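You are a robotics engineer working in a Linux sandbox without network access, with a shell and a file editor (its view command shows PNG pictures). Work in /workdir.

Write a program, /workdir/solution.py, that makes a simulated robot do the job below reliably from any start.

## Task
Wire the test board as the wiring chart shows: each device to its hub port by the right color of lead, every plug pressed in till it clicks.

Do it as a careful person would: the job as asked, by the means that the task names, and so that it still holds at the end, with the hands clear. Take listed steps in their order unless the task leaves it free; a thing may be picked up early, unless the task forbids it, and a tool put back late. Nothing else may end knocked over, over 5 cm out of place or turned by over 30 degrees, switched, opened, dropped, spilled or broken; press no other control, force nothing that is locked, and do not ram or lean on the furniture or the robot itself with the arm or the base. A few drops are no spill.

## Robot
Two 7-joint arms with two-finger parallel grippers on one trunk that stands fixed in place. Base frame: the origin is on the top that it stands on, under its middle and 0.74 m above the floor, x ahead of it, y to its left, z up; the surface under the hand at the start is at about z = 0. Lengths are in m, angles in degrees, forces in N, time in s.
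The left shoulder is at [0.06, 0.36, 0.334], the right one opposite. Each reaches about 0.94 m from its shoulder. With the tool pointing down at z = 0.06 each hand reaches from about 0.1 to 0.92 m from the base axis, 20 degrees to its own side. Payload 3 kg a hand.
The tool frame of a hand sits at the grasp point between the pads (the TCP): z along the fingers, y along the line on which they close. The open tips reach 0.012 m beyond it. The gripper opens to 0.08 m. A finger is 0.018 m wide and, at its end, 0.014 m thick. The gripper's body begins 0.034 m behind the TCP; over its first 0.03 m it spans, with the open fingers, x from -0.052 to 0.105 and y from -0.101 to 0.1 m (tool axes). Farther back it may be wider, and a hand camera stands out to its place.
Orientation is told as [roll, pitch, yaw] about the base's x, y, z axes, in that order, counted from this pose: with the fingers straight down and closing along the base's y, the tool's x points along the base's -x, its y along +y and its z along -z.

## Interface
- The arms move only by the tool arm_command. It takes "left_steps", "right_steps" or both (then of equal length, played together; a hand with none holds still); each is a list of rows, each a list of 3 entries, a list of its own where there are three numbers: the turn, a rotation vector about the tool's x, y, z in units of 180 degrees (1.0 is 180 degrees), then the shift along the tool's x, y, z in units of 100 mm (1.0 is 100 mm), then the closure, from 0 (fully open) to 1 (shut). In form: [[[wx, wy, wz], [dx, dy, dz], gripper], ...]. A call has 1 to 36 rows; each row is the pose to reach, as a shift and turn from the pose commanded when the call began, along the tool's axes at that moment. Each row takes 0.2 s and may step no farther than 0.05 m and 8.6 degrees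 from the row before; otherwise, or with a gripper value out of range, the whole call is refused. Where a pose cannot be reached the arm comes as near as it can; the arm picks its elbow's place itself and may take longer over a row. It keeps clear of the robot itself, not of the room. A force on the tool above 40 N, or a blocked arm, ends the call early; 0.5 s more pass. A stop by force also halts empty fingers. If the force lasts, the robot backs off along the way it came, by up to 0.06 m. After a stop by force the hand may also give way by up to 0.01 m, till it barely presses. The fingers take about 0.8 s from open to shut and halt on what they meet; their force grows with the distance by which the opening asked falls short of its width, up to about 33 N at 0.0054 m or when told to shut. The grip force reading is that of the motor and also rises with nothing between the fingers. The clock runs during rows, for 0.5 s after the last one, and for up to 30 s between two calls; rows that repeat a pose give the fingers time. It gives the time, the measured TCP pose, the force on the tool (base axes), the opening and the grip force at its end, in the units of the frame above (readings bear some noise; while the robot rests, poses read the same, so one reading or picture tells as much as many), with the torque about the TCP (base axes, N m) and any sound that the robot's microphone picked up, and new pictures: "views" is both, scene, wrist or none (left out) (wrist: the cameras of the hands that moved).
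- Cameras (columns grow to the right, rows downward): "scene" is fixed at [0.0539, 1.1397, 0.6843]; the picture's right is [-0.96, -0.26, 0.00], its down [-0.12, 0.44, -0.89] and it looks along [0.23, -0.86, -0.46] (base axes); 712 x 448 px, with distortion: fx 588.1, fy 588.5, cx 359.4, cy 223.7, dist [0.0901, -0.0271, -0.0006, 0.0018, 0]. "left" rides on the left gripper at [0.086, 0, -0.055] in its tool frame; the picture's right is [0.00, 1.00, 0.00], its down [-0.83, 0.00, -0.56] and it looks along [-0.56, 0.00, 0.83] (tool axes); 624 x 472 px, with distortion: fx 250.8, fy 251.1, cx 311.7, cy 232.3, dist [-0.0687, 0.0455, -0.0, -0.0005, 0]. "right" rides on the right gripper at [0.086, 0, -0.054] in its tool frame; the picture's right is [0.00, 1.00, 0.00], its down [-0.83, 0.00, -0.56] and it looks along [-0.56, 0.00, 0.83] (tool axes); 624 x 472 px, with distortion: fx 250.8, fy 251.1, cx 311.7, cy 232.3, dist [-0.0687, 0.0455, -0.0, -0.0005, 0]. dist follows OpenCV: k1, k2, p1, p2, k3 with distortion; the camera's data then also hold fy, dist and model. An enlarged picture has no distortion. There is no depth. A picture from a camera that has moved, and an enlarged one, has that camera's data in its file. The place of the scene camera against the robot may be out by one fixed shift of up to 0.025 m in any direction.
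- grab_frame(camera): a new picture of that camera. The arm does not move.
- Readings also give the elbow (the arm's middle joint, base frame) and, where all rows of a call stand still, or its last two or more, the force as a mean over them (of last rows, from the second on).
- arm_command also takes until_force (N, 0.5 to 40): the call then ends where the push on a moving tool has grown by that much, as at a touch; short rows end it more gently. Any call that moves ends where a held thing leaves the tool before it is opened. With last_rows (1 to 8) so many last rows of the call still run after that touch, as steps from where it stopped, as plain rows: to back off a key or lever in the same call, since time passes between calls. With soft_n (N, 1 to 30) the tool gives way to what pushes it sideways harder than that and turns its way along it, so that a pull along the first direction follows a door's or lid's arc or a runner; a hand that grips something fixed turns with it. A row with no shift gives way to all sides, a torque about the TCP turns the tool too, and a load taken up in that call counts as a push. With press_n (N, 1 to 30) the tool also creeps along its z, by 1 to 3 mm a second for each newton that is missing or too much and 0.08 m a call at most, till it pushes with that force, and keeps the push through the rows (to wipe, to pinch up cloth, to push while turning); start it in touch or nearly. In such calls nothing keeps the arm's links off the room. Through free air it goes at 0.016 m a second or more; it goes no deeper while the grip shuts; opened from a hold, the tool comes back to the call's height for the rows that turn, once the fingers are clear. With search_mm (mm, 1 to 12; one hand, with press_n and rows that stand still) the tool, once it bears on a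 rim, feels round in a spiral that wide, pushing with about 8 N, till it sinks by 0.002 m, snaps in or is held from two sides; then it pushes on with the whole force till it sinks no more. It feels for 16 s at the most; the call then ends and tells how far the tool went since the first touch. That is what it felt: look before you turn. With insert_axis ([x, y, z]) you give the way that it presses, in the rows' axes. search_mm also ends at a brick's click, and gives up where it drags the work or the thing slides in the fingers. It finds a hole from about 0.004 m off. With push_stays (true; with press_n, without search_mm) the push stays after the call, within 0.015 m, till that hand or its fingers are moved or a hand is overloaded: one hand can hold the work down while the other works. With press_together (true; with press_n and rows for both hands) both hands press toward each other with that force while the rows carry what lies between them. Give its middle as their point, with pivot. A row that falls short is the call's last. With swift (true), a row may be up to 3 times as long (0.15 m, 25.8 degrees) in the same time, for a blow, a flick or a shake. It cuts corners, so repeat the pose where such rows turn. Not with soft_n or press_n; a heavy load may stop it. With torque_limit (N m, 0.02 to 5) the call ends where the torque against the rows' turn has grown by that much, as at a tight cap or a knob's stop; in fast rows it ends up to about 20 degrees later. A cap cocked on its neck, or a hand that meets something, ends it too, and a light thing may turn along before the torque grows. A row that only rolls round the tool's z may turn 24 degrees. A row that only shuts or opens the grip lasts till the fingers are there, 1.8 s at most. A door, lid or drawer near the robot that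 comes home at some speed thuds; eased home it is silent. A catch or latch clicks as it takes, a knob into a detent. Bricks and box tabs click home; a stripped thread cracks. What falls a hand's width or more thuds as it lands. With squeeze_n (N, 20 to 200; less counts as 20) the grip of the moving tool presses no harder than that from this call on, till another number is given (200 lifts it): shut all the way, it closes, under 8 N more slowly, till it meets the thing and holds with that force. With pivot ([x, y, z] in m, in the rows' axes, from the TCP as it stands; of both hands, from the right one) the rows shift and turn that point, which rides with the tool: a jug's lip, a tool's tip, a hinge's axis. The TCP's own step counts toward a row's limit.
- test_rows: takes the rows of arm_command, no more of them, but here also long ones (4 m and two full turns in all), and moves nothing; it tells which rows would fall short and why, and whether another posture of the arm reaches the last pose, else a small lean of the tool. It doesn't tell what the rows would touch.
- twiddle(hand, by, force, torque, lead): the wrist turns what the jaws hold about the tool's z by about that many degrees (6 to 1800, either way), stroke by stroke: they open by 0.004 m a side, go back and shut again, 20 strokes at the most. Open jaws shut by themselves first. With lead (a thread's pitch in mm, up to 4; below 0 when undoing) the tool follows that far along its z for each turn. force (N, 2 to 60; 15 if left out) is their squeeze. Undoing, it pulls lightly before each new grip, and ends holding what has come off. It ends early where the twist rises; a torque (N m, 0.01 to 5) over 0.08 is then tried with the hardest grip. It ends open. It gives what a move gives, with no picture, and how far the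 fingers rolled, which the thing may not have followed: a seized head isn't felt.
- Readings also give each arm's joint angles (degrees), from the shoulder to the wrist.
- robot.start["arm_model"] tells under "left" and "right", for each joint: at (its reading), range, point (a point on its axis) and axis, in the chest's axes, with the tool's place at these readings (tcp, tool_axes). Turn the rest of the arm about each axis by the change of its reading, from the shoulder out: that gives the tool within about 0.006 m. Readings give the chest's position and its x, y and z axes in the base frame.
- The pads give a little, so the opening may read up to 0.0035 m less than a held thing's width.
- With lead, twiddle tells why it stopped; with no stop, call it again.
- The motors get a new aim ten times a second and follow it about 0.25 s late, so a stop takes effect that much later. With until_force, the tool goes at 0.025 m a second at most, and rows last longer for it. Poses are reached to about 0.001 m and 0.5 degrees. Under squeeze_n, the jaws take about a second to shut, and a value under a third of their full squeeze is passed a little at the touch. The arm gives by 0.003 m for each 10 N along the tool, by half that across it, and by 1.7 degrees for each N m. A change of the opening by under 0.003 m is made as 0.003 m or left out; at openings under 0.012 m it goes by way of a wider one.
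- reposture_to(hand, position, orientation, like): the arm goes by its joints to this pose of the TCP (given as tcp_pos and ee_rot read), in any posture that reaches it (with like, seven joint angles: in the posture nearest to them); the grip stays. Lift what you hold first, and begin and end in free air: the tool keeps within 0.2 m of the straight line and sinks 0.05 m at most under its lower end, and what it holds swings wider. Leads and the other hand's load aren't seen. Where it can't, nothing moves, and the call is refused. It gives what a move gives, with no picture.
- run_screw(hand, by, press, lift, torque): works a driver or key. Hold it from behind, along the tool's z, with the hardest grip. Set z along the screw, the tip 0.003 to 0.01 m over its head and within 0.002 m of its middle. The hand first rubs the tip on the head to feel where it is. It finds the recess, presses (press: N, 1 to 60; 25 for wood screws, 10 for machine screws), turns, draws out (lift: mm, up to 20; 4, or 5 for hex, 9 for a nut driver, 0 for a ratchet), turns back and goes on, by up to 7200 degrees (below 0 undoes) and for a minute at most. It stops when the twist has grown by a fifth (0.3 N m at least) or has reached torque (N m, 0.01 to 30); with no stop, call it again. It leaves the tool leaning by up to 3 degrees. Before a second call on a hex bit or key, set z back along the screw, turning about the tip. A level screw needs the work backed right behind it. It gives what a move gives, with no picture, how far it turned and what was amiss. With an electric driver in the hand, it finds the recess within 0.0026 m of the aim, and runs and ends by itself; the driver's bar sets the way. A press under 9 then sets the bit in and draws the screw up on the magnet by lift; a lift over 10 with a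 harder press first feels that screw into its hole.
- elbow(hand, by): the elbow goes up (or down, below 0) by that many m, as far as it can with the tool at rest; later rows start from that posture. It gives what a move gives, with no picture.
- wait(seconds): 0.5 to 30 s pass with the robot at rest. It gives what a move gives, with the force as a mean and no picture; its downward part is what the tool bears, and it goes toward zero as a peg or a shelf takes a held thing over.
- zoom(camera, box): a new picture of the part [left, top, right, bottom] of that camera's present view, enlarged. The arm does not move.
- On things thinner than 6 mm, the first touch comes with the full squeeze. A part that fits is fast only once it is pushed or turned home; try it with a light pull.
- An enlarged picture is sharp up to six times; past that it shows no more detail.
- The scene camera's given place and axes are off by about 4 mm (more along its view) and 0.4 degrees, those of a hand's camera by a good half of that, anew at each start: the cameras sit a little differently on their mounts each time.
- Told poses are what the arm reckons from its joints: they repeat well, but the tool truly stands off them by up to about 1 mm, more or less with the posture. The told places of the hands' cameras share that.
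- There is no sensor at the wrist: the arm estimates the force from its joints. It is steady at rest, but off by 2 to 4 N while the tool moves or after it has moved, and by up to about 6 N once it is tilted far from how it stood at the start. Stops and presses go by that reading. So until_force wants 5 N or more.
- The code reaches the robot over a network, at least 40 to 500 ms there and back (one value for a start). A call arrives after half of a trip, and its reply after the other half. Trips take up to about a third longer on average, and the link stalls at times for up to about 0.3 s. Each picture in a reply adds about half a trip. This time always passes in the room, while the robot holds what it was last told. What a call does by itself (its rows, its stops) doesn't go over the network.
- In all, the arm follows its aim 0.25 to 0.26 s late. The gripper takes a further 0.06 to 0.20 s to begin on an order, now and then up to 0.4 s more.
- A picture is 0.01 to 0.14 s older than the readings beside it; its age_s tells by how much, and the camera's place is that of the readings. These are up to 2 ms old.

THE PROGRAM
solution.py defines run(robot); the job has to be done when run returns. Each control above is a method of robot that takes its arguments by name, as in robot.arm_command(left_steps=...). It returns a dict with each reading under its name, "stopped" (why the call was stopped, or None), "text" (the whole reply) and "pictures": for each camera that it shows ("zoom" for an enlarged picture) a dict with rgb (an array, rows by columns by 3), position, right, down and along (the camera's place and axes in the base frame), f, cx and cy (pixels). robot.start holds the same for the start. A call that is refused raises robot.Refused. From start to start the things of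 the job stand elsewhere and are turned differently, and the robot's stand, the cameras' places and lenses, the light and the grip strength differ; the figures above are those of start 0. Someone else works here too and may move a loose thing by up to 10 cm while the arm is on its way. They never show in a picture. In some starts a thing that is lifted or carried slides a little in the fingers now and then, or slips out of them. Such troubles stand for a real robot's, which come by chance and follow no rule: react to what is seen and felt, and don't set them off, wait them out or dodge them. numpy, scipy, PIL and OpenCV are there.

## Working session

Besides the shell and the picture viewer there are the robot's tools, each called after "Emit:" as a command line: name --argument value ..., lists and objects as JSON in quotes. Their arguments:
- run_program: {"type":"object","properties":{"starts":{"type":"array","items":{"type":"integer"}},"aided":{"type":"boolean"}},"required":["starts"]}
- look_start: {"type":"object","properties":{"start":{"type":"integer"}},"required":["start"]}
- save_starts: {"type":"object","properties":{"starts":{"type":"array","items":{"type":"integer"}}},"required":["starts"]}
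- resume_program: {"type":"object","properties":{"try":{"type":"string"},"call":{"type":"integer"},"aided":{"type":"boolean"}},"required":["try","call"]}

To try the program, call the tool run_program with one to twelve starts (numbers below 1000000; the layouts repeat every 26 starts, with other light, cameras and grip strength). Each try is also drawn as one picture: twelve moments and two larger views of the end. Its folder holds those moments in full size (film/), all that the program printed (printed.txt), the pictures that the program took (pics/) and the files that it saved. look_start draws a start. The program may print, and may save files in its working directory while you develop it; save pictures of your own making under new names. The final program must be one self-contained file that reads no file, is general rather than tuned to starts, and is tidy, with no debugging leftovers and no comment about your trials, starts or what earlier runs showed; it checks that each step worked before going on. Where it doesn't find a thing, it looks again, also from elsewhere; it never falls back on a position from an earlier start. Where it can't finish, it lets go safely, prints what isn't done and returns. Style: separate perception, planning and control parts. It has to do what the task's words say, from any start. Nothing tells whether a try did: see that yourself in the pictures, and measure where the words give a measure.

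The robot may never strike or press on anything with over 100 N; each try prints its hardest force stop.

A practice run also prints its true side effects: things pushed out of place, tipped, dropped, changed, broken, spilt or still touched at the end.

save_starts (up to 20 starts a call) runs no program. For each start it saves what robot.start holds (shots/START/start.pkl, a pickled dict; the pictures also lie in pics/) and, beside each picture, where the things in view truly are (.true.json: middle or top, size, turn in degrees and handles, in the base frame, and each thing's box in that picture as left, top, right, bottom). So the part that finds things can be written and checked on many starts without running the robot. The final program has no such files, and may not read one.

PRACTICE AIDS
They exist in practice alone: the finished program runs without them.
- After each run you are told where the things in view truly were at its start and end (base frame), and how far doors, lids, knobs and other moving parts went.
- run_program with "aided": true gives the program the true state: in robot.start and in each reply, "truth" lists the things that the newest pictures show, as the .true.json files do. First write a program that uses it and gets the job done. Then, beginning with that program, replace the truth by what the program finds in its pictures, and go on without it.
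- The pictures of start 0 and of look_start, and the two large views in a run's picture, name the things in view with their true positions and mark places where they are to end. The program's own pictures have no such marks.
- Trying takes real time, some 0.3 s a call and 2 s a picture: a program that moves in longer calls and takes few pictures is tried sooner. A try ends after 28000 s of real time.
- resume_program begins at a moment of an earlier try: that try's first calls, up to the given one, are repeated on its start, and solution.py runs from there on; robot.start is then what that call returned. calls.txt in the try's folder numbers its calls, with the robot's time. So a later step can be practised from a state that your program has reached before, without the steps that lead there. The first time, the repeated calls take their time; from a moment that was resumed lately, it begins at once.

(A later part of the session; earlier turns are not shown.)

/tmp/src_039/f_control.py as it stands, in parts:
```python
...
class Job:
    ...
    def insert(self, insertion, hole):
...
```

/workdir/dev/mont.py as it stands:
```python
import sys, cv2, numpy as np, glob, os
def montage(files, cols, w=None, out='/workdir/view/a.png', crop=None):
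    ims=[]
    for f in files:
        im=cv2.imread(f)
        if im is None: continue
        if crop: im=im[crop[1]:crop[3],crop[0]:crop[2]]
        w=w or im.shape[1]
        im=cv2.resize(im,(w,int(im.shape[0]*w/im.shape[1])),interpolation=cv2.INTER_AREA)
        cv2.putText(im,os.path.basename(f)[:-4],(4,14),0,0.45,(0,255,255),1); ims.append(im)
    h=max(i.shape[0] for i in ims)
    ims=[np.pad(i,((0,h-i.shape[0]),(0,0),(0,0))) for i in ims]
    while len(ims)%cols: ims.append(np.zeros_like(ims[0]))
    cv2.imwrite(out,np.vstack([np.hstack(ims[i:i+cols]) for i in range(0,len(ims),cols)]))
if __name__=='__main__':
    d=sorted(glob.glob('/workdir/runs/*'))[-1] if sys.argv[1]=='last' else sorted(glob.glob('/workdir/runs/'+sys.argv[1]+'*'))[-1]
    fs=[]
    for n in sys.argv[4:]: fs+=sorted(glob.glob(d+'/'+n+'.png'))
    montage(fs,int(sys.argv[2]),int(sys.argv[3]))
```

```bash
cd /workdir && sed -n 397,600p runs/039_start133/log.txt | sed -E 's/\[-?[0-9]+(, -?[0-9]+){6}\]//' | grep -v "^ *pic\|hanging" | cut -c1-200 | head -170
```

```text
STEP call 378 t664 purple {'left': (array([-0.2, -0.2, 36.4]), array([-0.04, -0.01,  1.  ]))} {5: 'green', 9: 'green', 1: 'red', 6: 'red', 8: 'blue', 0: 'blue'}
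379 t667 arm r [0.297, 0.0116, 0.5397]  F [-0.1, -3.1, -2.6] gap 0.0744   
380 t670 rep r [0.3407, -0.4197, 0.5615]  F [1.3, -0.1, -2.1] gap 0.0744   
381 t671 rep r [0.2725, -0.5883, 0.5705]  F [1.3, -0.6, 0.5] gap 0.0744   
382 t675 rep l [0.3157, -0.2241, 0.4618]  F [-0.7, 0.7, -2.7] gap 0.0139   
383 t677 rep r [0.328, -0.3694, 0.3417]  F [0.3, -2.6, -1.4] gap 0.0744   
384 t679 rep r [0.3469, -0.2956, 0.2651]  F [-1.1, -4.7, -2.5] gap 0.0744   
392 t700 arm r [0.3316, -0.261, 0.186]  F [-1.3, -6.0, -2.0] gap 0.0744   
393 t702 arm r [0.3316, -0.261, 0.186]  F [-1.2, -6.0, -2.0] gap 0.0134   
394 t704 rep l [0.278, -0.1731, 0.3939]  F [-0.9, 0.6, -2.3] gap 0.0139   
395 t705 rep l [0.2615, -0.1517, 0.3087]  F [-0.5, 0.7, -1.1] gap 0.0139   
396 t706 rep l [0.2616, -0.1504, 0.2224]  F [-0.2, -0.1, -1.3] gap 0.0139   
397 t707 rep l [0.2611, -0.1521, 0.1201]  F [-1.0, 0.5, -2.4] gap 0.0139   
398 t709 arm l [0.2616, -0.1472, 0.0925]  F [-1.4, 0.8, -1.6] gap 0.0139 {'until_force': 15}  
    held left purple m0.94 tip [-0.7  0.5 35.7] axis [-0.042 -0.005  0.999] 
    cable 115 0.0014
    sweep (array([ 0.016, -0.   , -0.   ]), array([-0.02,  0.  ,  0.  ]))
401 t712 arm l [0.2768, -0.1478, 0.0917]  F [-1.0, 0.5, -2.7] gap 0.0139   
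402 t714 arm l [0.2767, -0.1479, 0.07]  F [-0.7, 0.2, -0.7] gap 0.0139 {'until_force': 5} stopped in row 9 (left hand): the force on the tool changed  stopped in row 9 (left hand): the force on the to
    level 0.0003
403 t715 arm l [0.277, -0.1479, 0.071]  F [-0.8, 0.0, -1.7] gap 0.0139   
404 t718 arm l [0.241, -0.1476, 0.0733]  F [1.4, 0.2, 2.9] gap 0.0139 {'until_force': 10}  
405 t719 arm l [0.2599, -0.1471, 0.0727]  F [-0.2, 1.4, -1.1] gap 0.0139   
406 t720 arm l [0.2609, -0.1482, 0.0748]  F [-0.5, 1.0, -2.8] gap 0.0139 {'until_force': 15}  
407 t722 arm l [0.2603, -0.1479, 0.0662]  F [0.4, -0.3, -5.1] gap 0.0139 {'until_force': 6} stopped in row 5 (left hand): the force on the tool changed  stopped in row 5 (left hand): the force on the 
    touch 0.007
408 t724 arm l [0.2606, -0.1499, 0.0619]  F [-3.3, 6.1, 15.3] gap 0.0139   
    pressed 0.0027 [-3.3, 6.1, 15.3] 
409 t725 arm l [0.2611, -0.1512, 0.0612]  F [-2.7, 3.3, 16.1] gap 0.0139   
    pressed 0.002 [-2.7, 3.3, 16.1] 
410 t727 arm l [0.2612, -0.1517, 0.0608]  F [-2.3, 0.9, 16.7] gap 0.0139   
    pressed 0.0016 [-2.3, 0.9, 16.7] 
411 t728 arm l [0.2606, -0.149, 0.1111]  F [-0.7, 1.0, -2.9] gap 0.0139   
412 t730 arm l [0.2607, -0.1481, 0.0919]  F [-0.6, 1.1, -1.9] gap 0.0139 {'until_force': 15}  
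    held left purple m0.93 tip [-0.5  0.7 35.9] axis [-0.04   0.001  0.999] 
    cable 102 0.005
    sweep (array([ 0.015 ,  0.0055, -0.    ]), array([-0.0188, -0.0068,  0.    ]))
415 t733 arm l [0.2758, -0.1415, 0.0916]  F [-0.4, 0.5, -1.6] gap 0.0139   
416 t735 arm l [0.276, -0.1427, 0.0697]  F [-0.5, 0.2, -1.0] gap 0.0139 {'until_force': 5} stopped in row 10 (left hand): the force on the tool changed stopped in row 10 (left hand): the force on the 
    level -0.0002
417 t736 arm l [0.276, -0.1428, 0.0708]  F [-0.7, 0.1, -1.9] gap 0.0139   
418 t740 arm l [0.2422, -0.1544, 0.0716]  F [1.0, 2.2, -0.6] gap 0.0139 {'until_force': 10}  
419 t741 arm l [0.2602, -0.1475, 0.0744]  F [-1.4, 0.4, -1.0] gap 0.0139   
420 t742 arm l [0.2598, -0.1481, 0.0748]  F [-1.5, 0.6, -0.8] gap 0.0139 {'until_force': 15}  
421 t743 arm l [0.2608, -0.1484, 0.0732]  F [0.0, 0.9, 0.3] gap 0.0139 {'until_force': 6} stopped in row 3 (left hand): the force on the tool changed  stopped in row 3 (left hand): the force on the to
    touch 0.0138
422 t753 arm l [0.2607, -0.1488, 0.0635]  F [1.1, -0.5, 0.8] gap 0.0139 {'press_n': 15, 'search_mm': 5} stopped in row 3 (left hand): it sank and bears again, or is the left tool went since the first 
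    searched 0.0041 [-0.0008 -0.0002 -0.0042]
423 t754 arm l [0.2607, -0.1501, 0.0626]  F [-2.6, 5.5, 21.5] gap 0.0139   
    pressed 0.0032 [-2.6, 5.5, 21.5] 
424 t756 arm l [0.2612, -0.1514, 0.0621]  F [-2.3, 3.1, 20.3] gap 0.0139   
    pressed 0.0027 [-2.3, 3.1, 20.3] 
425 t758 arm l [0.2614, -0.1519, 0.0622]  F [-3.4, 5.1, 25.3] gap 0.0139   
    pressed 0.0028 [-3.4, 5.1, 25.3] 
426 t759 arm l [0.2605, -0.1491, 0.1099]  F [-0.9, -0.9, -1.6] gap 0.0136   
427 t761 arm l [0.2609, -0.148, 0.0922]  F [-1.1, 0.3, -1.6] gap 0.0136 {'until_force': 15}  
    held left purple m0.94 tip [-0.7  0.7 35.5] axis [-0.037  0.004  0.999] 
    cable 187 0.0
    sweep (array([ 0.015 ,  0.0055, -0.    ]), array([-0.0188, -0.0068,  0.    ]))
430 t764 arm l [0.2759, -0.1422, 0.091]  F [-0.8, 0.3, -1.9] gap 0.0136   
431 t767 arm l [0.2758, -0.142, 0.0694]  F [0.0, 0.6, -0.2] gap 0.0136 {'until_force': 5} stopped in row 10 (left hand): the force on the tool changed stopped in row 10 (left hand): the force on the t
    level -0.0
432 t768 arm l [0.2761, -0.1419, 0.0707]  F [0.0, 0.7, -0.8] gap 0.0136   
433 t771 arm l [0.242, -0.1544, 0.0705]  F [0.6, 0.8, -1.0] gap 0.0136 {'until_force': 10}  
434 t772 arm l [0.2604, -0.1473, 0.0742]  F [-0.4, 0.5, -2.1] gap 0.0136   
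435 t773 arm l [0.2602, -0.1475, 0.0751]  F [-0.7, 0.8, -2.8] gap 0.0136 {'until_force': 15}  
436 t774 arm l [0.2613, -0.1485, 0.0725]  F [0.4, 0.4, -0.2] gap 0.0136 {'until_force': 6} stopped in row 4 (left hand): the force on the tool changed  stopped in row 4 (left hand): the force on the t
    touch 0.0136
437 t786 arm l [0.2611, -0.1491, 0.0636]  F [-0.2, -0.3, 1.7] gap 0.0139 {'press_n': 15, 'search_mm': 5} stopped in row 3 (left hand): it sank and bears again, or is the left tool went since the first
    searched 0.0047 [-0.0015 -0.     -0.0047]
438 t788 arm l [0.2613, -0.1492, 0.0622]  F [-3.6, 5.9, 22.7] gap 0.0139   
    pressed 0.0033 [-3.6, 5.9, 22.7] 
439 t790 arm l [0.2618, -0.1507, 0.0616]  F [-2.1, 4.3, 22.2] gap 0.0139   
    pressed 0.0027 [-2.1, 4.3, 22.2] 
440 t792 arm l [0.2618, -0.1511, 0.0614]  F [-2.7, 3.9, 25.8] gap 0.0139   
    pressed 0.0025 [-2.7, 3.9, 25.8] 
441 t793 arm l [0.2609, -0.1485, 0.1097]  F [-0.6, 1.5, -1.9] gap 0.0139   
    SETBACK the purple plug does not click in
442 t794 rep l [0.262, -0.1514, 0.12]  F [-1.3, 1.4, -1.7] gap 0.0139   
443 t795 rep l [0.2622, -0.151, 0.2226]  F [0.3, 0.1, -1.7] gap 0.0139   
444 t796 rep l [0.2609, -0.151, 0.3085]  F [-0.9, 0.1, -2.1] gap 0.0139   
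445 t797 rep l [0.278, -0.1729, 0.3935]  F [-0.4, 0.1, -3.7] gap 0.0139   
446 t799 rep l [0.3165, -0.2238, 0.4623]  F [-1.2, -0.3, -2.3] gap 0.0139   
447 t800 arm r [0.3316, -0.261, 0.186]  F [-1.1, -6.1, -2.1] gap 0.0354   
448 t802 arm r [0.3661, -0.322, 0.1862]  F [-2.3, -5.9, -3.8] gap 0.0354   
STEP call 448 t802 purple {'left': (array([-0.7,  0.7, 35.5]), array([-0.04,  0.  ,  1.  ]))} {5: 'green', 9: 'green', 1: 'red', 6: 'red', 8: 'blue', 0: 'blue'}
449 t804 arm r [0.3659, -0.3217, 0.1862]  F [-2.3, -5.9, -3.8] gap 0.0735   
450 t806 rep r [0.3128, -0.4716, 0.4021]  F [1.0, -1.8, -1.8] gap 0.0735   
451 t808 rep r [0.2724, -0.5882, 0.5701]  F [0.8, 0.3, -2.1] gap 0.0735   
452 t810 rep l [0.3141, -0.2381, 0.46]  F [-0.2, 0.9, -1.8] gap 0.0139   
453 t813 rep r [0.3039, -0.3933, 0.3597]  F [-0.1, -3.7, -1.2] gap 0.0735   
454 t814 rep r [0.3182, -0.3048, 0.2645]  F [-0.2, -5.2, -1.6] gap 0.0735   
462 t838 rep l [0.281, -0.2354, 0.4598]  F [-1.0, 0.0, -2.2] gap 0.0139   
    lean [0.0768 0.5096 0.    ] [np.float64(-0.35520206153055056), np.float64(0.057678709111253744)]
    twirl -20 -20 90
470 t862 rep l [0.3248, -0.2466, 0.4606]  F [-1.0, 0.7, -2.3] gap 0.0139   
478 t885 arm r [0.3045, -0.2645, 0.1927]  F [-1.3, -5.1, -1.1] gap 0.0735   
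479 t887 arm r [0.3045, -0.2646, 0.1926]  F [-1.3, -6.5, -1.3] gap 0.0136   
480 t888 rep l [0.2753, -0.1765, 0.3924]  F [-0.1, -0.2, -0.9] gap 0.0139   
481 t890 rep l [0.2599, -0.1493, 0.3069]  F [-1.1, 0.4, -0.5] gap 0.0139   
482 t891 rep l [0.2592, -0.1501, 0.2221]  F [-0.6, 0.4, -0.9] gap 0.0139   
483 t892 rep l [0.2594, -0.1494, 0.1194]  F [-2.2, 0.1, -1.2] gap 0.0139   
484 t894 arm l [0.2607, -0.1476, 0.0911]  F [-1.3, 0.5, -0.7] gap 0.0139 {'until_force': 15}  
    held left purple m0.94 tip [-0.7  0.4 35.4] axis [-0.034  0.01   0.999] 
    cable 183 0.0
    sweep (array([ 0.008 , -0.0139, -0.    ]), array([-0.01  ,  0.0173,  0.    ]))
487 t896 arm l [0.2685, -0.1605, 0.0911]  F [-1.4, 0.8, -0.4] gap 0.0139   
488 t899 arm l [0.2694, -0.1618, 0.0692]  F [-1.2, 1.9, -0.5] gap 0.0139 {'until_force': 5} stopped in row 10 (left hand): the force on the tool changed stopped in row 10 (left hand): the force on the
    level -0.0002
489 t900 arm l [0.268, -0.161, 0.0702]  F [-1.3, 1.3, -0.7] gap 0.0139   
490 t903 arm l [0.2507, -0.1296, 0.0703]  F [-0.4, -0.4, -1.7] gap 0.0139 {'until_force': 10}  
491 t904 arm l [0.2614, -0.1468, 0.0745]  F [-1.4, 0.7, -1.7] gap 0.0139   
492 t905 arm l [0.2599, -0.1478, 0.0746]  F [-1.1, 0.7, -1.5] gap 0.0139 {'until_force': 15}  
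493 t906 arm l [0.2611, -0.1485, 0.0709]  F [-1.6, -0.2, -2.1] gap 0.0139 {'until_force': 6} stopped in row 4 (left hand): the force on the tool changed  stopped in row 4 (left hand): the force on the
    touch 0.012
494 t914 arm l [0.2597, -0.1482, 0.0635]  F [-2.2, 1.7, 4.2] gap 0.0139 {'press_n': 15, 'search_mm': 5} stopped in row 3 (left hand): it sank and bears again, or is the left tool went since the first 
    searched 0.0046 [-0.0012 -0.0005 -0.0047]
495 t916 arm l [0.2598, -0.1493, 0.061]  F [-5.0, 5.3, 21.2] gap 0.0139   
    pressed 0.0021 [-5.0, 5.3, 21.2] 
496 t917 arm l [0.2588, -0.1511, 0.0596]  F [-6.6, 3.0, 20.9] gap 0.0139   
    pressed 0.0007 [-6.6, 3.0, 20.9] 
497 t919 arm l [0.2588, -0.1511, 0.0595]  F [-6.8, 1.8, 24.6] gap 0.0139   
    pressed 0.0006 [-6.8, 1.8, 24.6] 
498 t920 arm l [0.2603, -0.1476, 0.1078]  F [-1.4, 1.3, -2.6] gap 0.0139   
499 t922 arm l [0.2601, -0.1471, 0.0913]  F [-1.4, 0.6, -1.5] gap 0.0139 {'until_force': 15}  
    held left purple m0.93 tip [-0.7  0.5 35.2] axis [-0.031  0.013  0.999] 
    cable 196 0.0
    sweep (array([-0.008 ,  0.0139, -0.    ]), array([ 0.01  , -0.0173,  0.    ]))
502 t925 arm l [0.253, -0.1334, 0.091]  F [-1.5, 0.4, -2.0] gap 0.0139   
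503 t927 arm l [0.2534, -0.1333, 0.0687]  F [-1.2, -0.2, -1.0] gap 0.0139 {'until_force': 5} stopped in row 10 (left hand): the force on the tool changed stopped in row 10 (left hand): the force on th
    level -0.0005
504 t928 arm l [0.2532, -0.133, 0.0701]  F [-0.9, -0.2, -1.9] gap 0.0139   
505 t932 arm l [0.2708, -0.164, 0.0696]  F [-1.2, 2.4, -0.5] gap 0.0139 {'until_force': 10}  
506 t933 arm l [0.2606, -0.1473, 0.0743]  F [-0.9, 0.5, -1.1] gap 0.0139   
507 t934 arm l [0.2607, -0.1473, 0.0743]  F [-0.5, 0.5, -1.5] gap 0.0139 {'until_force': 15}  
508 t935 arm l [0.2609, -0.1479, 0.0704]  F [-1.4, 1.7, -1.4] gap 0.0139 {'until_force': 6} stopped in row 3 (left hand): the force on the tool changed  stopped in row 3 (left hand): the force on the 
    touch 0.0117
509 t940 arm l [0.2595, -0.1498, 0.0623]  F [-1.2, 1.2, -0.1] gap 0.0139 {'press_n': 15, 'search_mm': 5} stopped in row 3 (left hand): it sank and bears again, or is the left tool went since the first
    searched 0.0036 [-0.0029  0.0001 -0.0037]
510 t942 arm l [0.2601, -0.1498, 0.0616]  F [-6.9, 4.6, 19.1] gap 0.0139   
    pressed 0.0029 [-6.9, 4.6, 19.1] 
511 t944 arm l [0.2601, -0.1499, 0.0614]  F [-6.9, 6.1, 22.1] gap 0.0139   
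    pressed 0.0027 [-6.9, 6.1, 22.1] 
512 t945 arm l [0.2602, -0.1499, 0.0611]  F [-8.2, 8.3, 27.1] gap 0.0139   
    pressed 0.0024 [-8.2, 8.3, 27.1] 
513 t947 arm l [0.2603, -0.1479, 0.1097]  F [-0.7, 0.5, -2.8] gap 0.0139   
514 t948 arm l [0.2613, -0.1471, 0.0913]  F [-1.2, -0.2, -0.9] gap 0.0139 {'until_force': 15}  
    held left purple m0.93 tip [-0.7  0.5 35.2] axis [-0.029  0.014  0.999] 
    cable 192 0.0
    sweep (array([-0.008 ,  0.0139, -0.    ]), array([ 0.01  , -0.0173,  0.    ]))
517 t951 arm l [0.2528, -0.1333, 0.0906]  F [-0.8, 0.8, -1.8] gap 0.0139   
518 t954 arm l [0.253, -0.1331, 0.0686]  F [-0.9, 0.3, 0.3] gap 0.0139 {'until_force': 5} stopped in row 10 (left hand): the force on the tool changed stopped in row 10 (left hand): the force on the t
    level -0.0006
519 t954 arm l [0.2531, -0.1331, 0.07]  F [-1.0, 0.4, -1.2] gap 0.0139   
520 t958 arm l [0.2709, -0.1646, 0.0712]  F [-2.0, 2.2, 1.4] gap 0.0139 {'until_force': 10}  
521 t959 arm l [0.2609, -0.1469, 0.0728]  F [-1.6, 0.8, -2.0] gap 0.0139   
522 t960 arm l [0.2611, -0.147, 0.0736]  F [-1.3, 0.9, -1.7] gap 0.0139 {'until_force': 15}  
523 t961 arm l [0.2605, -0.1472, 0.0707]  F [-0.9, 1.4, 0.2] gap 0.0139 {'until_force': 6} stopped in row 4 (left hand): the force on the tool changed  stopped in row 4 (left hand): the force on the t
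    touch 0.012
524 t964 arm l [0.2604, -0.1492, 0.0623]  F [-0.7, 0.2, 0.3] gap 0.0139 {'press_n': 15, 'search_mm': 5} stopped in row 3 (left hand): it sank and bears again, or is the left tool went since the first 
    searched 0.0036 [-0.002   0.0006 -0.0037]
525 t966 arm l [0.2604, -0.1497, 0.0615]  F [-4.4, 5.7, 19.1] gap 0.0139   
    pressed 0.0028 [-4.4, 5.7, 19.1] 
526 t968 arm l [0.2604, -0.1498, 0.0612]  F [-5.4, 7.9, 22.3] gap 0.0139   
    pressed 0.0025 [-5.4, 7.9, 22.3] 
527 t969 arm l [0.2604, -0.1499, 0.0611]  F [-6.5, 10.2, 27.2] gap 0.0139   
    pressed 0.0024 [-6.5, 10.2, 27.2] 
528 t971 arm l [0.2606, -0.1483, 0.1093]  F [-1.9, 0.8, -2.0] gap 0.0139   
    SETBACK the purple plug does not click in
529 t972 rep l [0.2591, -0.1499, 0.1189]  F [-0.8, 0.9, -2.4] gap 0.0139   
```

```bash
cd /workdir && sed -n 397,660p runs/039_start133/log.txt | grep "pic\|cable\|sweep\|pressed.*snap" | cut -c1-120 | grep -B1 -A1 "^ *cable" | grep "pic\|cable"; sed -n 397,780p runs/039_start133/log.txt | grep -A1 "^ *pic" | grep -B1 "held left" | grep pic
```

```text
    pic 69 left call 400
    cable 115 0.0014
    pic 70 left call 414
    cable 102 0.005
    pic 71 left call 429
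    cable 187 0.0
    pic 81 left call 486
    cable 183 0.0
    pic 82 left call 501
    cable 196 0.0
    pic 83 left call 516
    cable 192 0.0
    pic 69 left call 400
    pic 70 left call 414
    pic 71 left call 429
    pic 81 left call 486
    pic 82 left call 501
    pic 83 left call 516
    pic 103 left call 611
    pic 113 left call 649
    pic 117 left call 683
    pic 118 left call 690
```

```bash
cd /workdir && python3 -c "
import sys; sys.path.insert(0,'/workdir/dev')
from mont import montage
import cv2
fs=[]
for k in (69,70,71,81,83,113):
    im=cv2.imread('runs/039_start133/p%03d.png'%k)[150:420,160:470]
    im=cv2.resize(im,None,fx=2,fy=2,interpolation=cv2.INTER_CUBIC); cv2.imwrite('/tmp/c%d.png'%k,im); fs.append('/tmp/c%d.png'%k)
montage(fs,3,620)"
```

```text
(no output)
```

View /workdir/view/a.png

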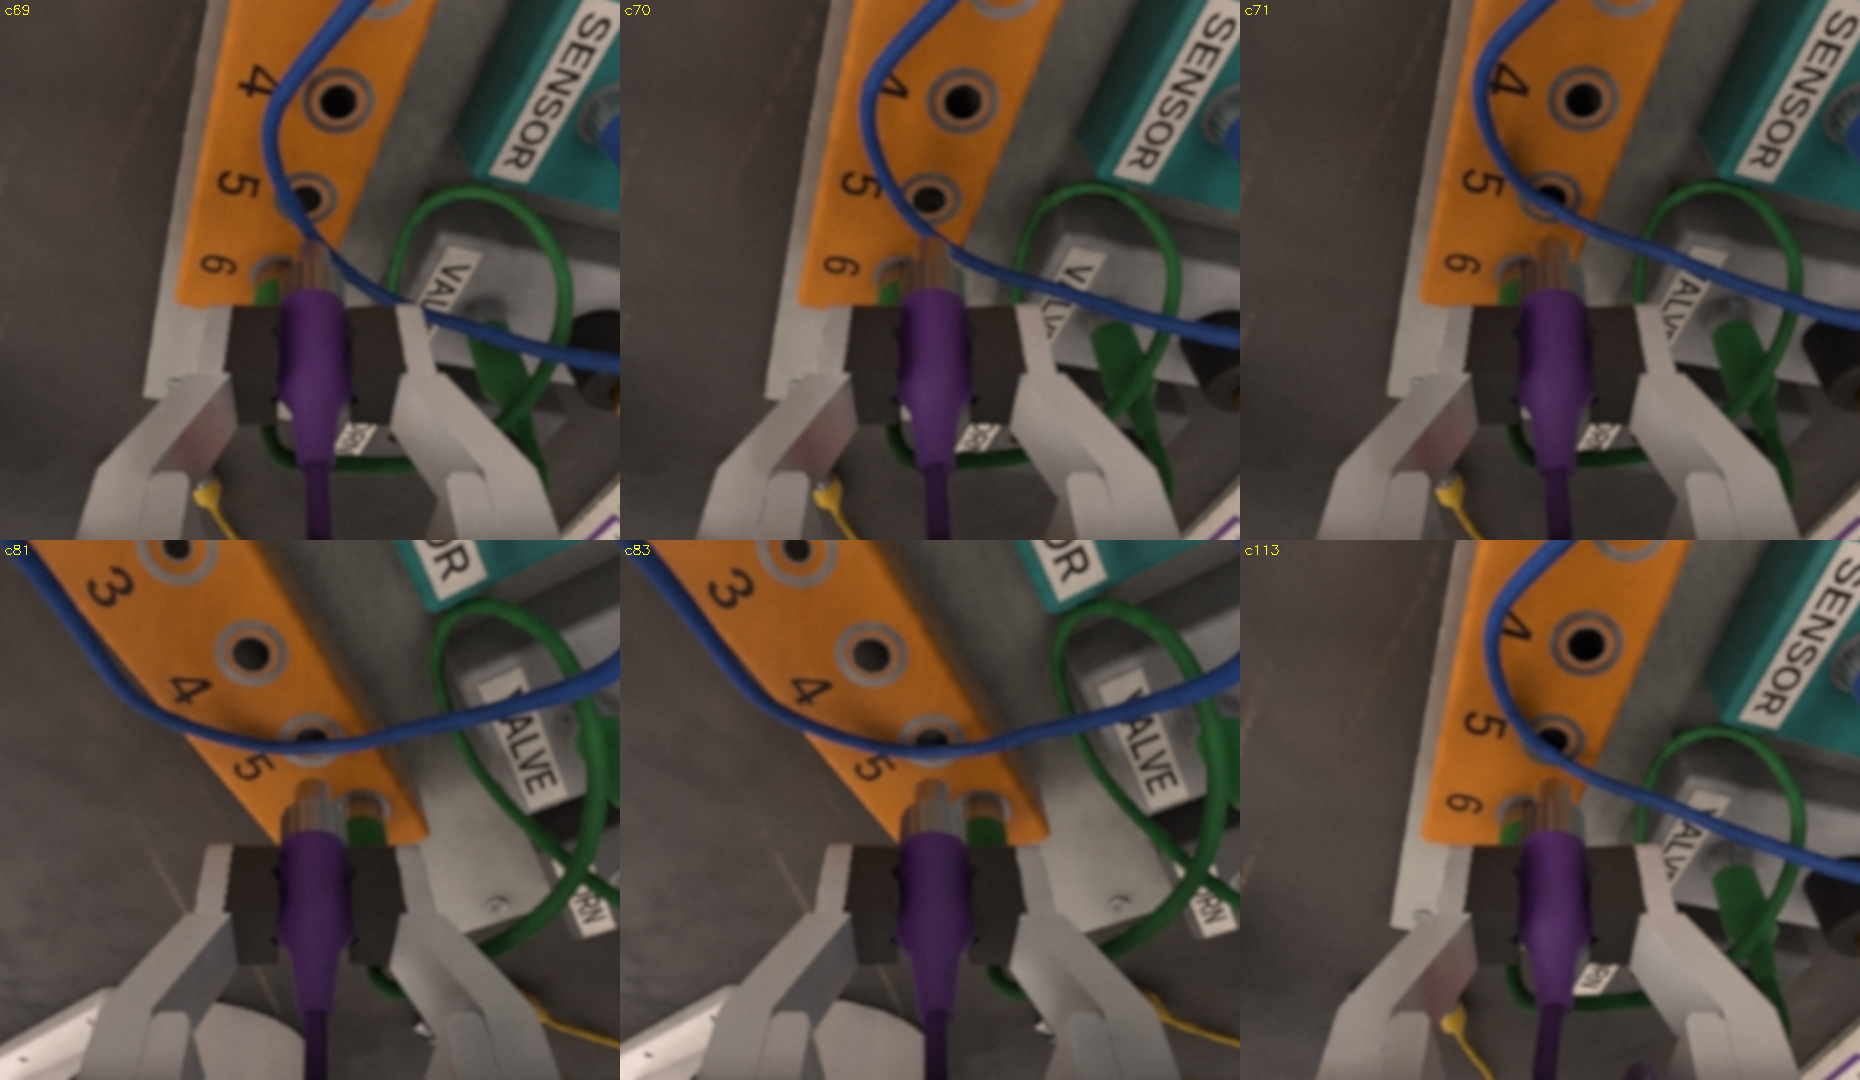

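```bash
cd /workdir && sed -n 700,737p runs/039_start133/log.txt | sed -E 's/\[-?[0-9]+(, -?[0-9]+){6}\]//' | grep -v "^ *pic\|hanging" | cut -c1-200; echo; for d in runs/034_* runs/037_* runs/039_*; do awk -v d=$d '/^STEP/{w=$5} /^ *cable/{c=$0} /^ *sweep/{s=$0; n++} /pressed|searched/{p=p" | "$2" "$NF} /snap/{ if (s!="") print substr(d,6), w, c, s, "OK"; s=""} /SETBACK/{s=""}' $d/log.txt; done | cut -c1-170
```

```text
633 t1184 rep l [0.3093, -0.2244, 0.4611]  F [-1.1, -0.4, -1.3] gap 0.0139   
641 t1205 arm r [0.3191, -0.2464, 0.2066]  F [0.0, -6.2, -1.9] gap 0.0741   
642 t1207 arm r [0.3189, -0.2463, 0.2065]  F [-1.2, -6.2, -2.1] gap 0.0134   
643 t1208 rep l [0.2782, -0.1696, 0.393]  F [-1.6, -1.2, -1.5] gap 0.0136   
644 t1209 rep l [0.2626, -0.1481, 0.3077]  F [-1.9, -0.1, -0.7] gap 0.0136   
645 t1210 rep l [0.2623, -0.1479, 0.2226]  F [-1.3, -0.7, -1.4] gap 0.0136   
646 t1212 rep l [0.2627, -0.1481, 0.1202]  F [-2.3, -0.1, -1.6] gap 0.0136   
647 t1213 arm l [0.2609, -0.1459, 0.0913]  F [-2.2, -0.7, -1.5] gap 0.0136 {'until_force': 15}  
    held left purple m0.93 tip [-0.4  1.  36. ] axis [-0.012  0.017  1.   ] 
    cable 157 0.0
    sweep (array([ 0.016, -0.   , -0.   ]), array([-0.02,  0.  ,  0.  ]))
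650 t1216 arm l [0.2773, -0.1473, 0.0921]  F [-2.4, -0.3, -1.7] gap 0.0136   
651 t1218 arm l [0.2766, -0.147, 0.0705]  F [-1.4, 0.3, -0.3] gap 0.0136 {'until_force': 5} stopped in row 10 (left hand): the force on the tool changed stopped in row 10 (left hand): the force on the
    level 0.0005
652 t1220 arm l [0.2767, -0.1472, 0.0716]  F [-1.5, 0.4, -1.5] gap 0.0136   
653 t1223 arm l [0.2408, -0.1464, 0.0713]  F [-1.2, 0.2, -2.2] gap 0.0136 {'until_force': 10}  
654 t1224 arm l [0.2606, -0.1467, 0.0757]  F [-1.0, -0.1, -2.1] gap 0.0136   
655 t1225 arm l [0.2605, -0.1468, 0.0754]  F [-1.2, -0.1, -2.1] gap 0.0136 {'until_force': 15}  
656 t1226 arm l [0.2602, -0.1476, 0.074]  F [-1.4, -0.5, -0.6] gap 0.0136 {'until_force': 6} stopped in row 3 (left hand): the force on the tool changed  stopped in row 3 (left hand): the force on the
    touch 0.0145
657 t1235 arm l [0.2617, -0.148, 0.0637]  F [-2.3, 0.2, -0.3] gap 0.0136 {'press_n': 15, 'search_mm': 5} stopped in row 3 (left hand): it sank and bears again, or is the left tool went since the first
    searched 0.0042 [-0.0013  0.0006 -0.0043]
658 t1237 arm l [0.2618, -0.1489, 0.0623]  F [-5.1, 3.9, 18.6] gap 0.0136   
    pressed 0.0028 [-5.1, 3.9, 18.6] 
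659 t1239 arm l [0.2619, -0.1506, 0.0614]  F [-3.3, 0.8, 17.8] gap 0.0136   
    pressed 0.0019 [-3.3, 0.8, 17.8] 
660 t1241 arm l [0.2619, -0.1505, 0.06]  F [-3.9, 1.2, 17.8] gap 0.0136   heard: snap
    pressed 0.0005 [-3.9, 1.2, 17.8] snap
661 t1243 arm l [0.2619, -0.1502, 0.0605]  F [-1.7, 0.2, 0.9] gap 0.0238   
662 t1244 arm l [0.2644, -0.1492, 0.1504]  F [-1.6, 0.4, -1.9] gap 0.0238   
STEP call 662 t1244 purple {'right': (array([11.,  0.,  2.]), array([ 1.,  0., -0.]))} {5: 'green', 9: 'green', 1: 'red', 6: 'red', 8: 'blue', 0: 'blue', 4: 'purple'}

034_start100 yellow     cable 337 0.0032     sweep (array([-0.0122,  0.0103, -0.    ]), array([ 0.0153, -0.0129,  0.    ])) OK
034_start103 yellow     cable 193 0.002     sweep (array([-0.0122,  0.0103, -0.    ]), array([ 0.0153, -0.0129,  0.    ])) OK
034_start105 red     cable 150 0.0098     sweep (array([-0.016, -0.   , -0.   ]), array([0.02, 0.  , 0.  ])) OK
034_start105 green     cable 79 0.0095     sweep (array([ 0.008 ,  0.0139, -0.    ]), array([-0.01  , -0.0173,  0.    ])) OK
034_start106 green     cable 43 0.012     sweep (array([ 0.0021,  0.0118, -0.    ]), array([-0.0036, -0.0197,  0.    ])) OK
034_start106 yellow     cable 431 0.001     sweep (array([-0.0122,  0.0103, -0.    ]), array([ 0.0153, -0.0129,  0.    ])) OK
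034_start107 yellow     cable 246 0.0041     sweep (array([ 0.015 , -0.0054, -0.    ]), array([-0.0188,  0.0068,  0.    ])) OK
034_start108 yellow     cable 536 0.0045     sweep (array([ 0.0123, -0.0103, -0.    ]), array([-0.0153,  0.0128,  0.    ])) OK
034_start108 red     cable 410 0.0085     sweep (array([-0.0123,  0.0103, -0.    ]), array([ 0.0153, -0.0128,  0.    ])) OK
034_start110 red     cable 324 0.01     sweep (array([-0.015 ,  0.0055, -0.    ]), array([ 0.0188, -0.0069,  0.    ])) OK
034_start111 yellow     cable 252 0.0071     sweep (array([-0.0122,  0.0103, -0.    ]), array([ 0.0153, -0.0129,  0.    ])) OK
037_start114 yellow     cable 298 0.009     sweep (array([-0.015 ,  0.0055, -0.    ]), array([ 0.0132, -0.0048,  0.    ])) OK
037_start115 yellow     cable 48 0.0168     sweep (array([-0.0028,  0.0158, -0.    ]), array([ 0.0035, -0.0197,  0.    ])) OK
037_start115 green     cable 331 0.0089     sweep (array([ 0.008 , -0.0139, -0.    ]), array([-0.01  ,  0.0173,  0.    ])) OK
037_start115 green     cable 116 0.005     sweep (array([-0.015 ,  0.0055, -0.    ]), array([ 0.0188, -0.0068,  0.    ])) OK
037_start116 yellow     cable 247 0.0     sweep (array([-0.0028, -0.0157, -0.    ]), array([0.0035, 0.0197, 0.    ])) OK
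037_start117 yellow     cable 534 0.0092     sweep (array([ 0.0123, -0.0103, -0.    ]), array([-0.0153,  0.0128,  0.    ])) OK
037_start119 yellow     cable 404 0.005     sweep (array([-0.008 , -0.0139, -0.    ]), array([0.01  , 0.0173, 0.    ])) OK
037_start121 blue     cable 284 0.001     sweep (array([ 0.008 ,  0.0139, -0.    ]), array([-0.0099, -0.0174,  0.    ])) OK
037_start121 red     cable 130 0.008     sweep (array([-0.016 , -0.0001, -0.    ]), array([0.02  , 0.0001, 0.    ])) OK
037_start122 yellow     cable 400 0.0028     sweep (array([-0.0027, -0.0158, -0.    ]), array([0.0034, 0.0197, 0.    ])) OK
037_start122 red     cable 286 0.002     sweep (array([ 0.0123, -0.0103, -0.    ]), array([-0.0153,  0.0128,  0.    ])) OK
039_start124 yellow     cable 483 0.0094     sweep (array([ 0.015 , -0.0055, -0.    ]), array([-0.0188,  0.0069,  0.    ])) OK
039_start124 red     cable 462 0.0022     sweep (array([ 0.015 ,  0.0054, -0.    ]), array([-0.0188, -0.0068,  0.    ])) OK
039_start125 yellow     cable 533 0.001     sweep (array([-0.008 , -0.0139, -0.    ]), array([0.01  , 0.0173, 0.    ])) OK
039_start126 yellow     cable 386 0.001     sweep (array([-0.0122,  0.0103, -0.    ]), array([ 0.0153, -0.0129,  0.    ])) OK
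039_start126 green     cable 59 0.0204     sweep (array([-0.016 ,  0.0001, -0.    ]), array([ 0.02  , -0.0001,  0.    ])) OK
039_start129 purple     cable 116 0.0082     sweep (array([-0.0028, -0.0158, -0.    ]), array([0.0035, 0.0197, 0.    ])) OK
039_start129 yellow     cable 237 0.0067     sweep (array([-0.016,  0.   , -0.   ]), array([ 0.02, -0.  ,  0.  ])) OK
039_start132 yellow     cable 250 0.0082     sweep (array([-0.0123,  0.0103, -0.    ]), array([ 0.0154, -0.0128,  0.    ])) OK
039_start133 purple     cable 157 0.0     sweep (array([ 0.016, -0.   , -0.   ]), array([-0.02,  0.  ,  0.  ])) OK
039_start135 red     cable 288 0.0067     sweep (array([-0.0079,  0.0139, -0.    ]), array([ 0.0099, -0.0174,  0.    ])) OK
```

```bash
cd /workdir && f() { awk -v a=$2 -v b=$3 '/^STEP call/{p=($3>=a && $3<b)} p' runs/039_start$1/log.txt | sed -E 's/\[-?[0-9]+(, -?[0-9]+){6}\]//' | cut -c1-${4:-190}; }; f 130 442 443 330; echo; f 134 443 480 330
```

```text
STEP call 442 t800 red {} {5: 'green', 9: 'green', 10: 'purple', 4: 'purple', 0: 'blue', 8: 'blue', 6: 'red', 1: 'red'}
    fetch ['4.6 yellow left [ 0.256 -0.28 ] False c4.6']
443 t806 rep r [0.3466, -0.2663, 0.362]  F [1.2, -0.2, 1.8] gap 0.0238   
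444 t808 rep r [0.2724, -0.588, 0.5698]  F [0.6, 0.0, 0.6] gap 0.0238   
445 t811 rep l [0.3425, 0.2916, 0.4206]  F [-0.6, -0.1, -0.3] gap 0.0356   
446 t813 rep l [0.3273, -0.0574, 0.245]  F [-1.3, 0.0, -1.5] gap 0.0356   
    refused [ 70.  33.   0. 102.  11.  44.   3.]
447 t816 arm l [0.2704, -0.2713, 0.1369]  F [-0.4, -0.5, -1.8] gap 0.0356   
    pic 76 left call 449
450 t819 rep l [0.3494, -0.2711, 0.1373]  F [-0.3, -1.8, -2.0] gap 0.0356   
    refused [ 70.  33.   0. 101.  11.  45.   1.]
451 t821 arm l [0.2711, -0.2711, 0.1362]  F [-0.9, -1.8, -1.3] gap 0.0356   
    pic 77 left call 453
454 t824 rep l [0.3498, -0.2715, 0.1366]  F [0.9, -0.9, -2.1] gap 0.0356   
    refused [ 70.  33.   0. 101.  11.  45.   1.]
455 t826 arm l [0.2708, -0.2711, 0.1362]  F [-0.6, -0.4, -0.6] gap 0.0356   
    pic 78 left call 457
458 t829 rep l [0.3498, -0.2714, 0.1361]  F [-0.4, -1.6, -2.3] gap 0.0356   
    refused [ 70.  33.   0. 101.  11.  45.   1.]
459 t831 arm l [0.2707, -0.2714, 0.1371]  F [-1.3, -1.1, -1.6] gap 0.0356   
    pic 79 left call 461
    SETBACK the yellow plug could not be made out well enough
462 t834 arm l [0.2792, -0.2659, 0.2055]  F [-1.4, -1.4, -1.5] gap 0.0356   
463 t836 arm r [0.2726, -0.5886, 0.6392]  F [0.7, -1.4, -0.1] gap 0.0238   

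STEP call 443 t776 red {} {0: 'blue', 8: 'blue', 3: 'yellow', 7: 'yellow', 10: 'purple', 4: 'purple', 1: 'red', 6: 'red'}
    fetch ['10.0 green right [0.237 0.348] False c10.0']
444 t780 arm r [0.3297, 0.2055, 0.1537]  F [-0.3, 0.4, -0.6] gap 0.057   
445 t783 rep r [0.2886, 0.2723, 0.1924]  F [1.0, 1.1, -1.0] gap 0.057   
446 t784 rep r [0.265, 0.3124, 0.1278]  F [0.2, 2.0, -0.5] gap 0.057   
    pic 78 right call 448
449 t788 arm r [0.2651, 0.3124, 0.1278]  F [0.0, 2.0, -0.5] gap 0.0481   
450 t789 rep r [0.339, 0.3094, 0.1869]  F [1.0, 2.2, -0.8] gap 0.0481   
451 t791 rep r [0.2574, 0.3067, 0.1273]  F [0.3, 0.1, -0.4] gap 0.0481   
    pic 79 right call 453
454 t794 arm r [0.2577, 0.3066, 0.1282]  F [0.1, 0.4, -0.4] gap 0.057   
455 t796 rep r [0.3357, 0.3188, 0.191]  F [0.0, 1.1, -0.2] gap 0.057   
    refused [ 47.  44.  30.  91. -15.  44. -50.]
456 t798 arm r [0.2679, 0.3297, 0.1443]  F [0.5, 0.3, 1.5] gap 0.057   
    refused [ 48.  45.  30.  91. -16.  43. -48.]
457 t800 arm r [0.2511, 0.3311, 0.133]  F [1.2, 1.2, -0.2] gap 0.057   
    pic 80 right call 459
460 t802 rep r [0.3323, 0.3304, 0.133]  F [0.2, 1.6, -0.1] gap 0.057   
    refused [ 46.  46.  31.  90. -17.  45. -50.]
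461 t804 arm r [0.2681, 0.3299, 0.1321]  F [-0.5, 0.7, -0.7] gap 0.057   
    refused [ 48.  45.  30.  91. -16.  43. -49.]
462 t806 arm r [0.2525, 0.3308, 0.1334]  F [0.1, 0.2, -0.8] gap 0.057   
    pic 81 right call 464
    SETBACK the green plug could not be made out well enough
465 t809 arm l [0.2724, 0.5879, 0.6391]  F [1.8, 0.0, -1.0] gap 0.0356   
466 t810 arm r [0.261, 0.3196, 0.2018]  F [0.2, 0.0, 0.4] gap 0.057   
STEP call 466 t810 green {} {0: 'blue', 8: 'blue', 3: 'yellow', 7: 'yellow', 10: 'purple', 4: 'purple', 1: 'red', 6: 'red'}
467 t812 rep l [0.2723, 0.5878, 0.5701]  F [1.3, 1.0, 0.4] gap 0.0356   
468 t814 rep r [0.3299, -0.02, 0.4201]  F [0.8, 0.5, 0.1] gap 0.057   
    pic 82 right call 470
471 t818 rep r [0.2999, -0.3223, 0.4997]  F [-0.4, 1.3, -0.5] gap 0.057   
472 t820 rep r [0.273, -0.5882, 0.5704]  F [0.6, 1.7, -0.5] gap 0.057   
473 t823 rep l [0.3049, 0.2681, 0.4848]  F [0.8, 1.0, 1.0] gap 0.0356   
474 t825 rep l [0.3299, 0.0208, 0.4206]  F [0.2, 0.5, -0.4] gap 0.0356   
    pic 83 left call 476
    fetch ['11.5 green right [0.236 0.347] False c11.5']
477 t833 rep l [0.2995, 0.3218, 0.4989]  F [-0.1, -0.7, 0.8] gap 0.0356   
478 t835 rep l [0.2729, 0.5884, 0.5693]  F [-0.3, -0.3, -0.6] gap 0.0356   
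479 t838 rep r [0.3363, -0.2726, 0.4198]  F [0.1, 0.7, 0.8] gap 0.057   
480 t840 rep r [0.3184, 0.0717, 0.2559]  F [-0.1, 1.2, -0.4] gap 0.057   
    refused [ 46.  38.  29.  99. -15.  42. -45.]
481 t843 arm r [0.259, 0.301, 0.1464]  F [0.1, 1.3, 0.7] gap 0.057   
    refused [ 48.  44.  30.  92. -16.  43. -48.]
482 t845 arm r [0.2499, 0.3287, 0.1334]  F [0.4, 1.9, -1.1] gap 0.057   
    pic 84 right call 484
485 t848 rep r [0.332, 0.3299, 0.1339]  F [-0.6, 1.4, 0.6] gap 0.057   
    refused [ 46.  46.  31.  90. -17.  45. -49.]
486 t850 arm r [0.2677, 0.3304, 0.1319]  F [0.8, 0.9, 0.4] gap 0.057   
    refused [ 48.  45.  30.  91. -16.  43. -49.]
487 t851 arm r [0.2531, 0.3299, 0.1337]  F [0.2, 1.8, -0.6] gap 0.057   
    pic 85 right call 489
490 t854 rep r [0.333, 0.3305, 0.1337]  F [0.5, 1.3, -0.7] gap 0.057   
    refused [ 46.  46.  31.  90. -17.  45. -49.]
491 t856 arm r [0.268, 0.3289, 0.1331]  F [-0.4, 1.0, -0.9] gap 0.057   
    refused [ 48.  45.  30.  92. -16.  43. -49.]
492 t858 arm r [0.2521, 0.3307, 0.1328]  F [0.6, 1.9, 0.1] gap 0.057   
    pic 86 right call 494
495 t861 rep r [0.3325, 0.3305, 0.1333]  F [0.4, 1.9, -0.1] gap 0.057   
    refused [ 46.  46.  31.  90. -17.  45. -49.]
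496 t862 arm r [0.2679, 0.3305, 0.1325]  F [1.2, 0.4, 0.7] gap 0.057   
    refused [ 48.  45.  30.  92. -16.  43. -49.]
497 t864 arm r [0.2525, 0.3303, 0.1331]  F [2.0, 1.4, -0.8] gap 0.057   
    pic 87 right call 499
    SETBACK the green plug could not be made out well enough
500 t867 arm l [0.2726, 0.5877, 0.6403]  F [0.7, -0.4, -0.7] gap 0.0356   
501 t869 arm r [0.2603, 0.3201, 0.2021]  F [1.2, 1.0, 0.0] gap 0.057   
```

```bash
cd /workdir && f() { awk -v a=$2 -v b=$3 '/^STEP call/{p=($3>=a && $3<b)} p' runs/039_start$1/log.txt | sed -E 's/\[-?[0-9]+(, -?[0-9]+){6}\]//' | cut -c1-${4:-190}; }; f 126 375 376 150
```

```text
STEP call 375 t739 red {'right': (array([ 0.1, -0.3, 36. ]), array([-0.04, -0.01,  1.  ]))} {0: 'blue', 8: 'blue', 7: 'yellow', 3: 'yellow', 10: 'purp
376 t742 arm l [0.2978, -0.012, 0.54]  F [0.9, 0.5, 1.3] gap 0.0744   
377 t744 rep l [0.3409, 0.4196, 0.5612]  F [1.2, -1.1, 1.1] gap 0.0744   
378 t746 rep l [0.2724, 0.5882, 0.5699]  F [1.3, -0.3, -1.2] gap 0.0744   
379 t748 rep r [0.3667, 0.1047, 0.4714]  F [0.5, -2.4, -0.9] gap 0.0137   
380 t750 rep r [0.3916, 0.2336, 0.4608]  F [0.7, -1.2, -1.5] gap 0.0137   
381 t753 rep l [0.4636, 0.3668, 0.3505]  F [2.3, 1.5, -0.4] gap 0.0744   
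382 t755 rep l [0.4527, 0.2806, 0.2643]  F [0.0, 1.6, 1.2] gap 0.0744   
    pic 67 left call 385
    hanging red m0.93 tip [ 12.3 -15.9 -12.1] axis [ 0.997 -0.078 -0.002] 
    pic 68 left call 387
    hanging red m0.92 tip [ 12.7  -0.7 -13.7] axis [ 0.999 -0.037 -0.002] 
    pic 69 left call 389
    hanging red m0.92 tip [ 12.9   2.9 -12.3] axis [ 1.    -0.031 -0.002] 
390 t782 arm l [0.4306, 0.2629, 0.188]  F [2.1, 1.2, 1.6] gap 0.0744   
391 t784 arm l [0.4306, 0.2629, 0.188]  F [2.2, 1.2, 1.6] gap 0.0126   
392 t786 arm l [0.4306, 0.263, 0.1879]  F [2.1, 1.1, 1.6] gap 0.0744   
393 t787 arm l [0.459, 0.2914, 0.2633]  F [0.7, 1.2, -1.7] gap 0.0744   
    pic 70 left call 396
    hanging red m0.92 tip [12.6  0.3 -6.4] axis [ 0.965 -0.045 -0.259] 
    pic 71 left call 398
    hanging red m0.92 tip [12.6  0.3 -6.2] axis [ 0.965 -0.044 -0.259] 
    pic 72 left call 400
    hanging red m0.92 tip [12.6  0.  -6.3] axis [ 0.965 -0.048 -0.259] 
401 t808 arm l [0.4319, 0.2647, 0.1852]  F [1.4, 2.0, 0.6] gap 0.0744   
402 t810 arm l [0.4319, 0.2648, 0.1852]  F [1.4, 2.0, 0.5] gap 0.0   
403 t812 arm l [0.4319, 0.2648, 0.1851]  F [1.4, 2.0, 0.6] gap 0.074   
404 t814 arm l [0.461, 0.2924, 0.2614]  F [2.6, -0.2, -0.4] gap 0.074   
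    pic 73 left call 407
    hanging red m0.91 tip [10.8 -0.6 -4.2] axis [ 0.965 -0.047 -0.259] 
    pic 74 left call 409
    hanging red m0.92 tip [10.8 -0.3 -4.6] axis [ 0.965 -0.045 -0.259] 
    pic 75 left call 411
    hanging red m0.92 tip [10.8 -0.2 -4.8] axis [ 0.965 -0.045 -0.259] 
412 t834 arm l [0.4327, 0.266, 0.1853]  F [2.0, 2.3, 1.4] gap 0.074   
413 t836 arm l [0.4327, 0.266, 0.1853]  F [1.9, 2.3, 1.4] gap 0.0   
414 t838 arm l [0.4327, 0.266, 0.1853]  F [1.9, 2.2, 1.5] gap 0.074   
415 t840 arm l [0.4617, 0.2921, 0.2611]  F [1.1, -0.8, -0.7] gap 0.074   
    SETBACK the left hand cannot catch the hanging red plug
416 t842 arm l [0.5076, 0.3401, 0.2849]  F [0.3, -1.3, -1.3] gap 0.074   
```

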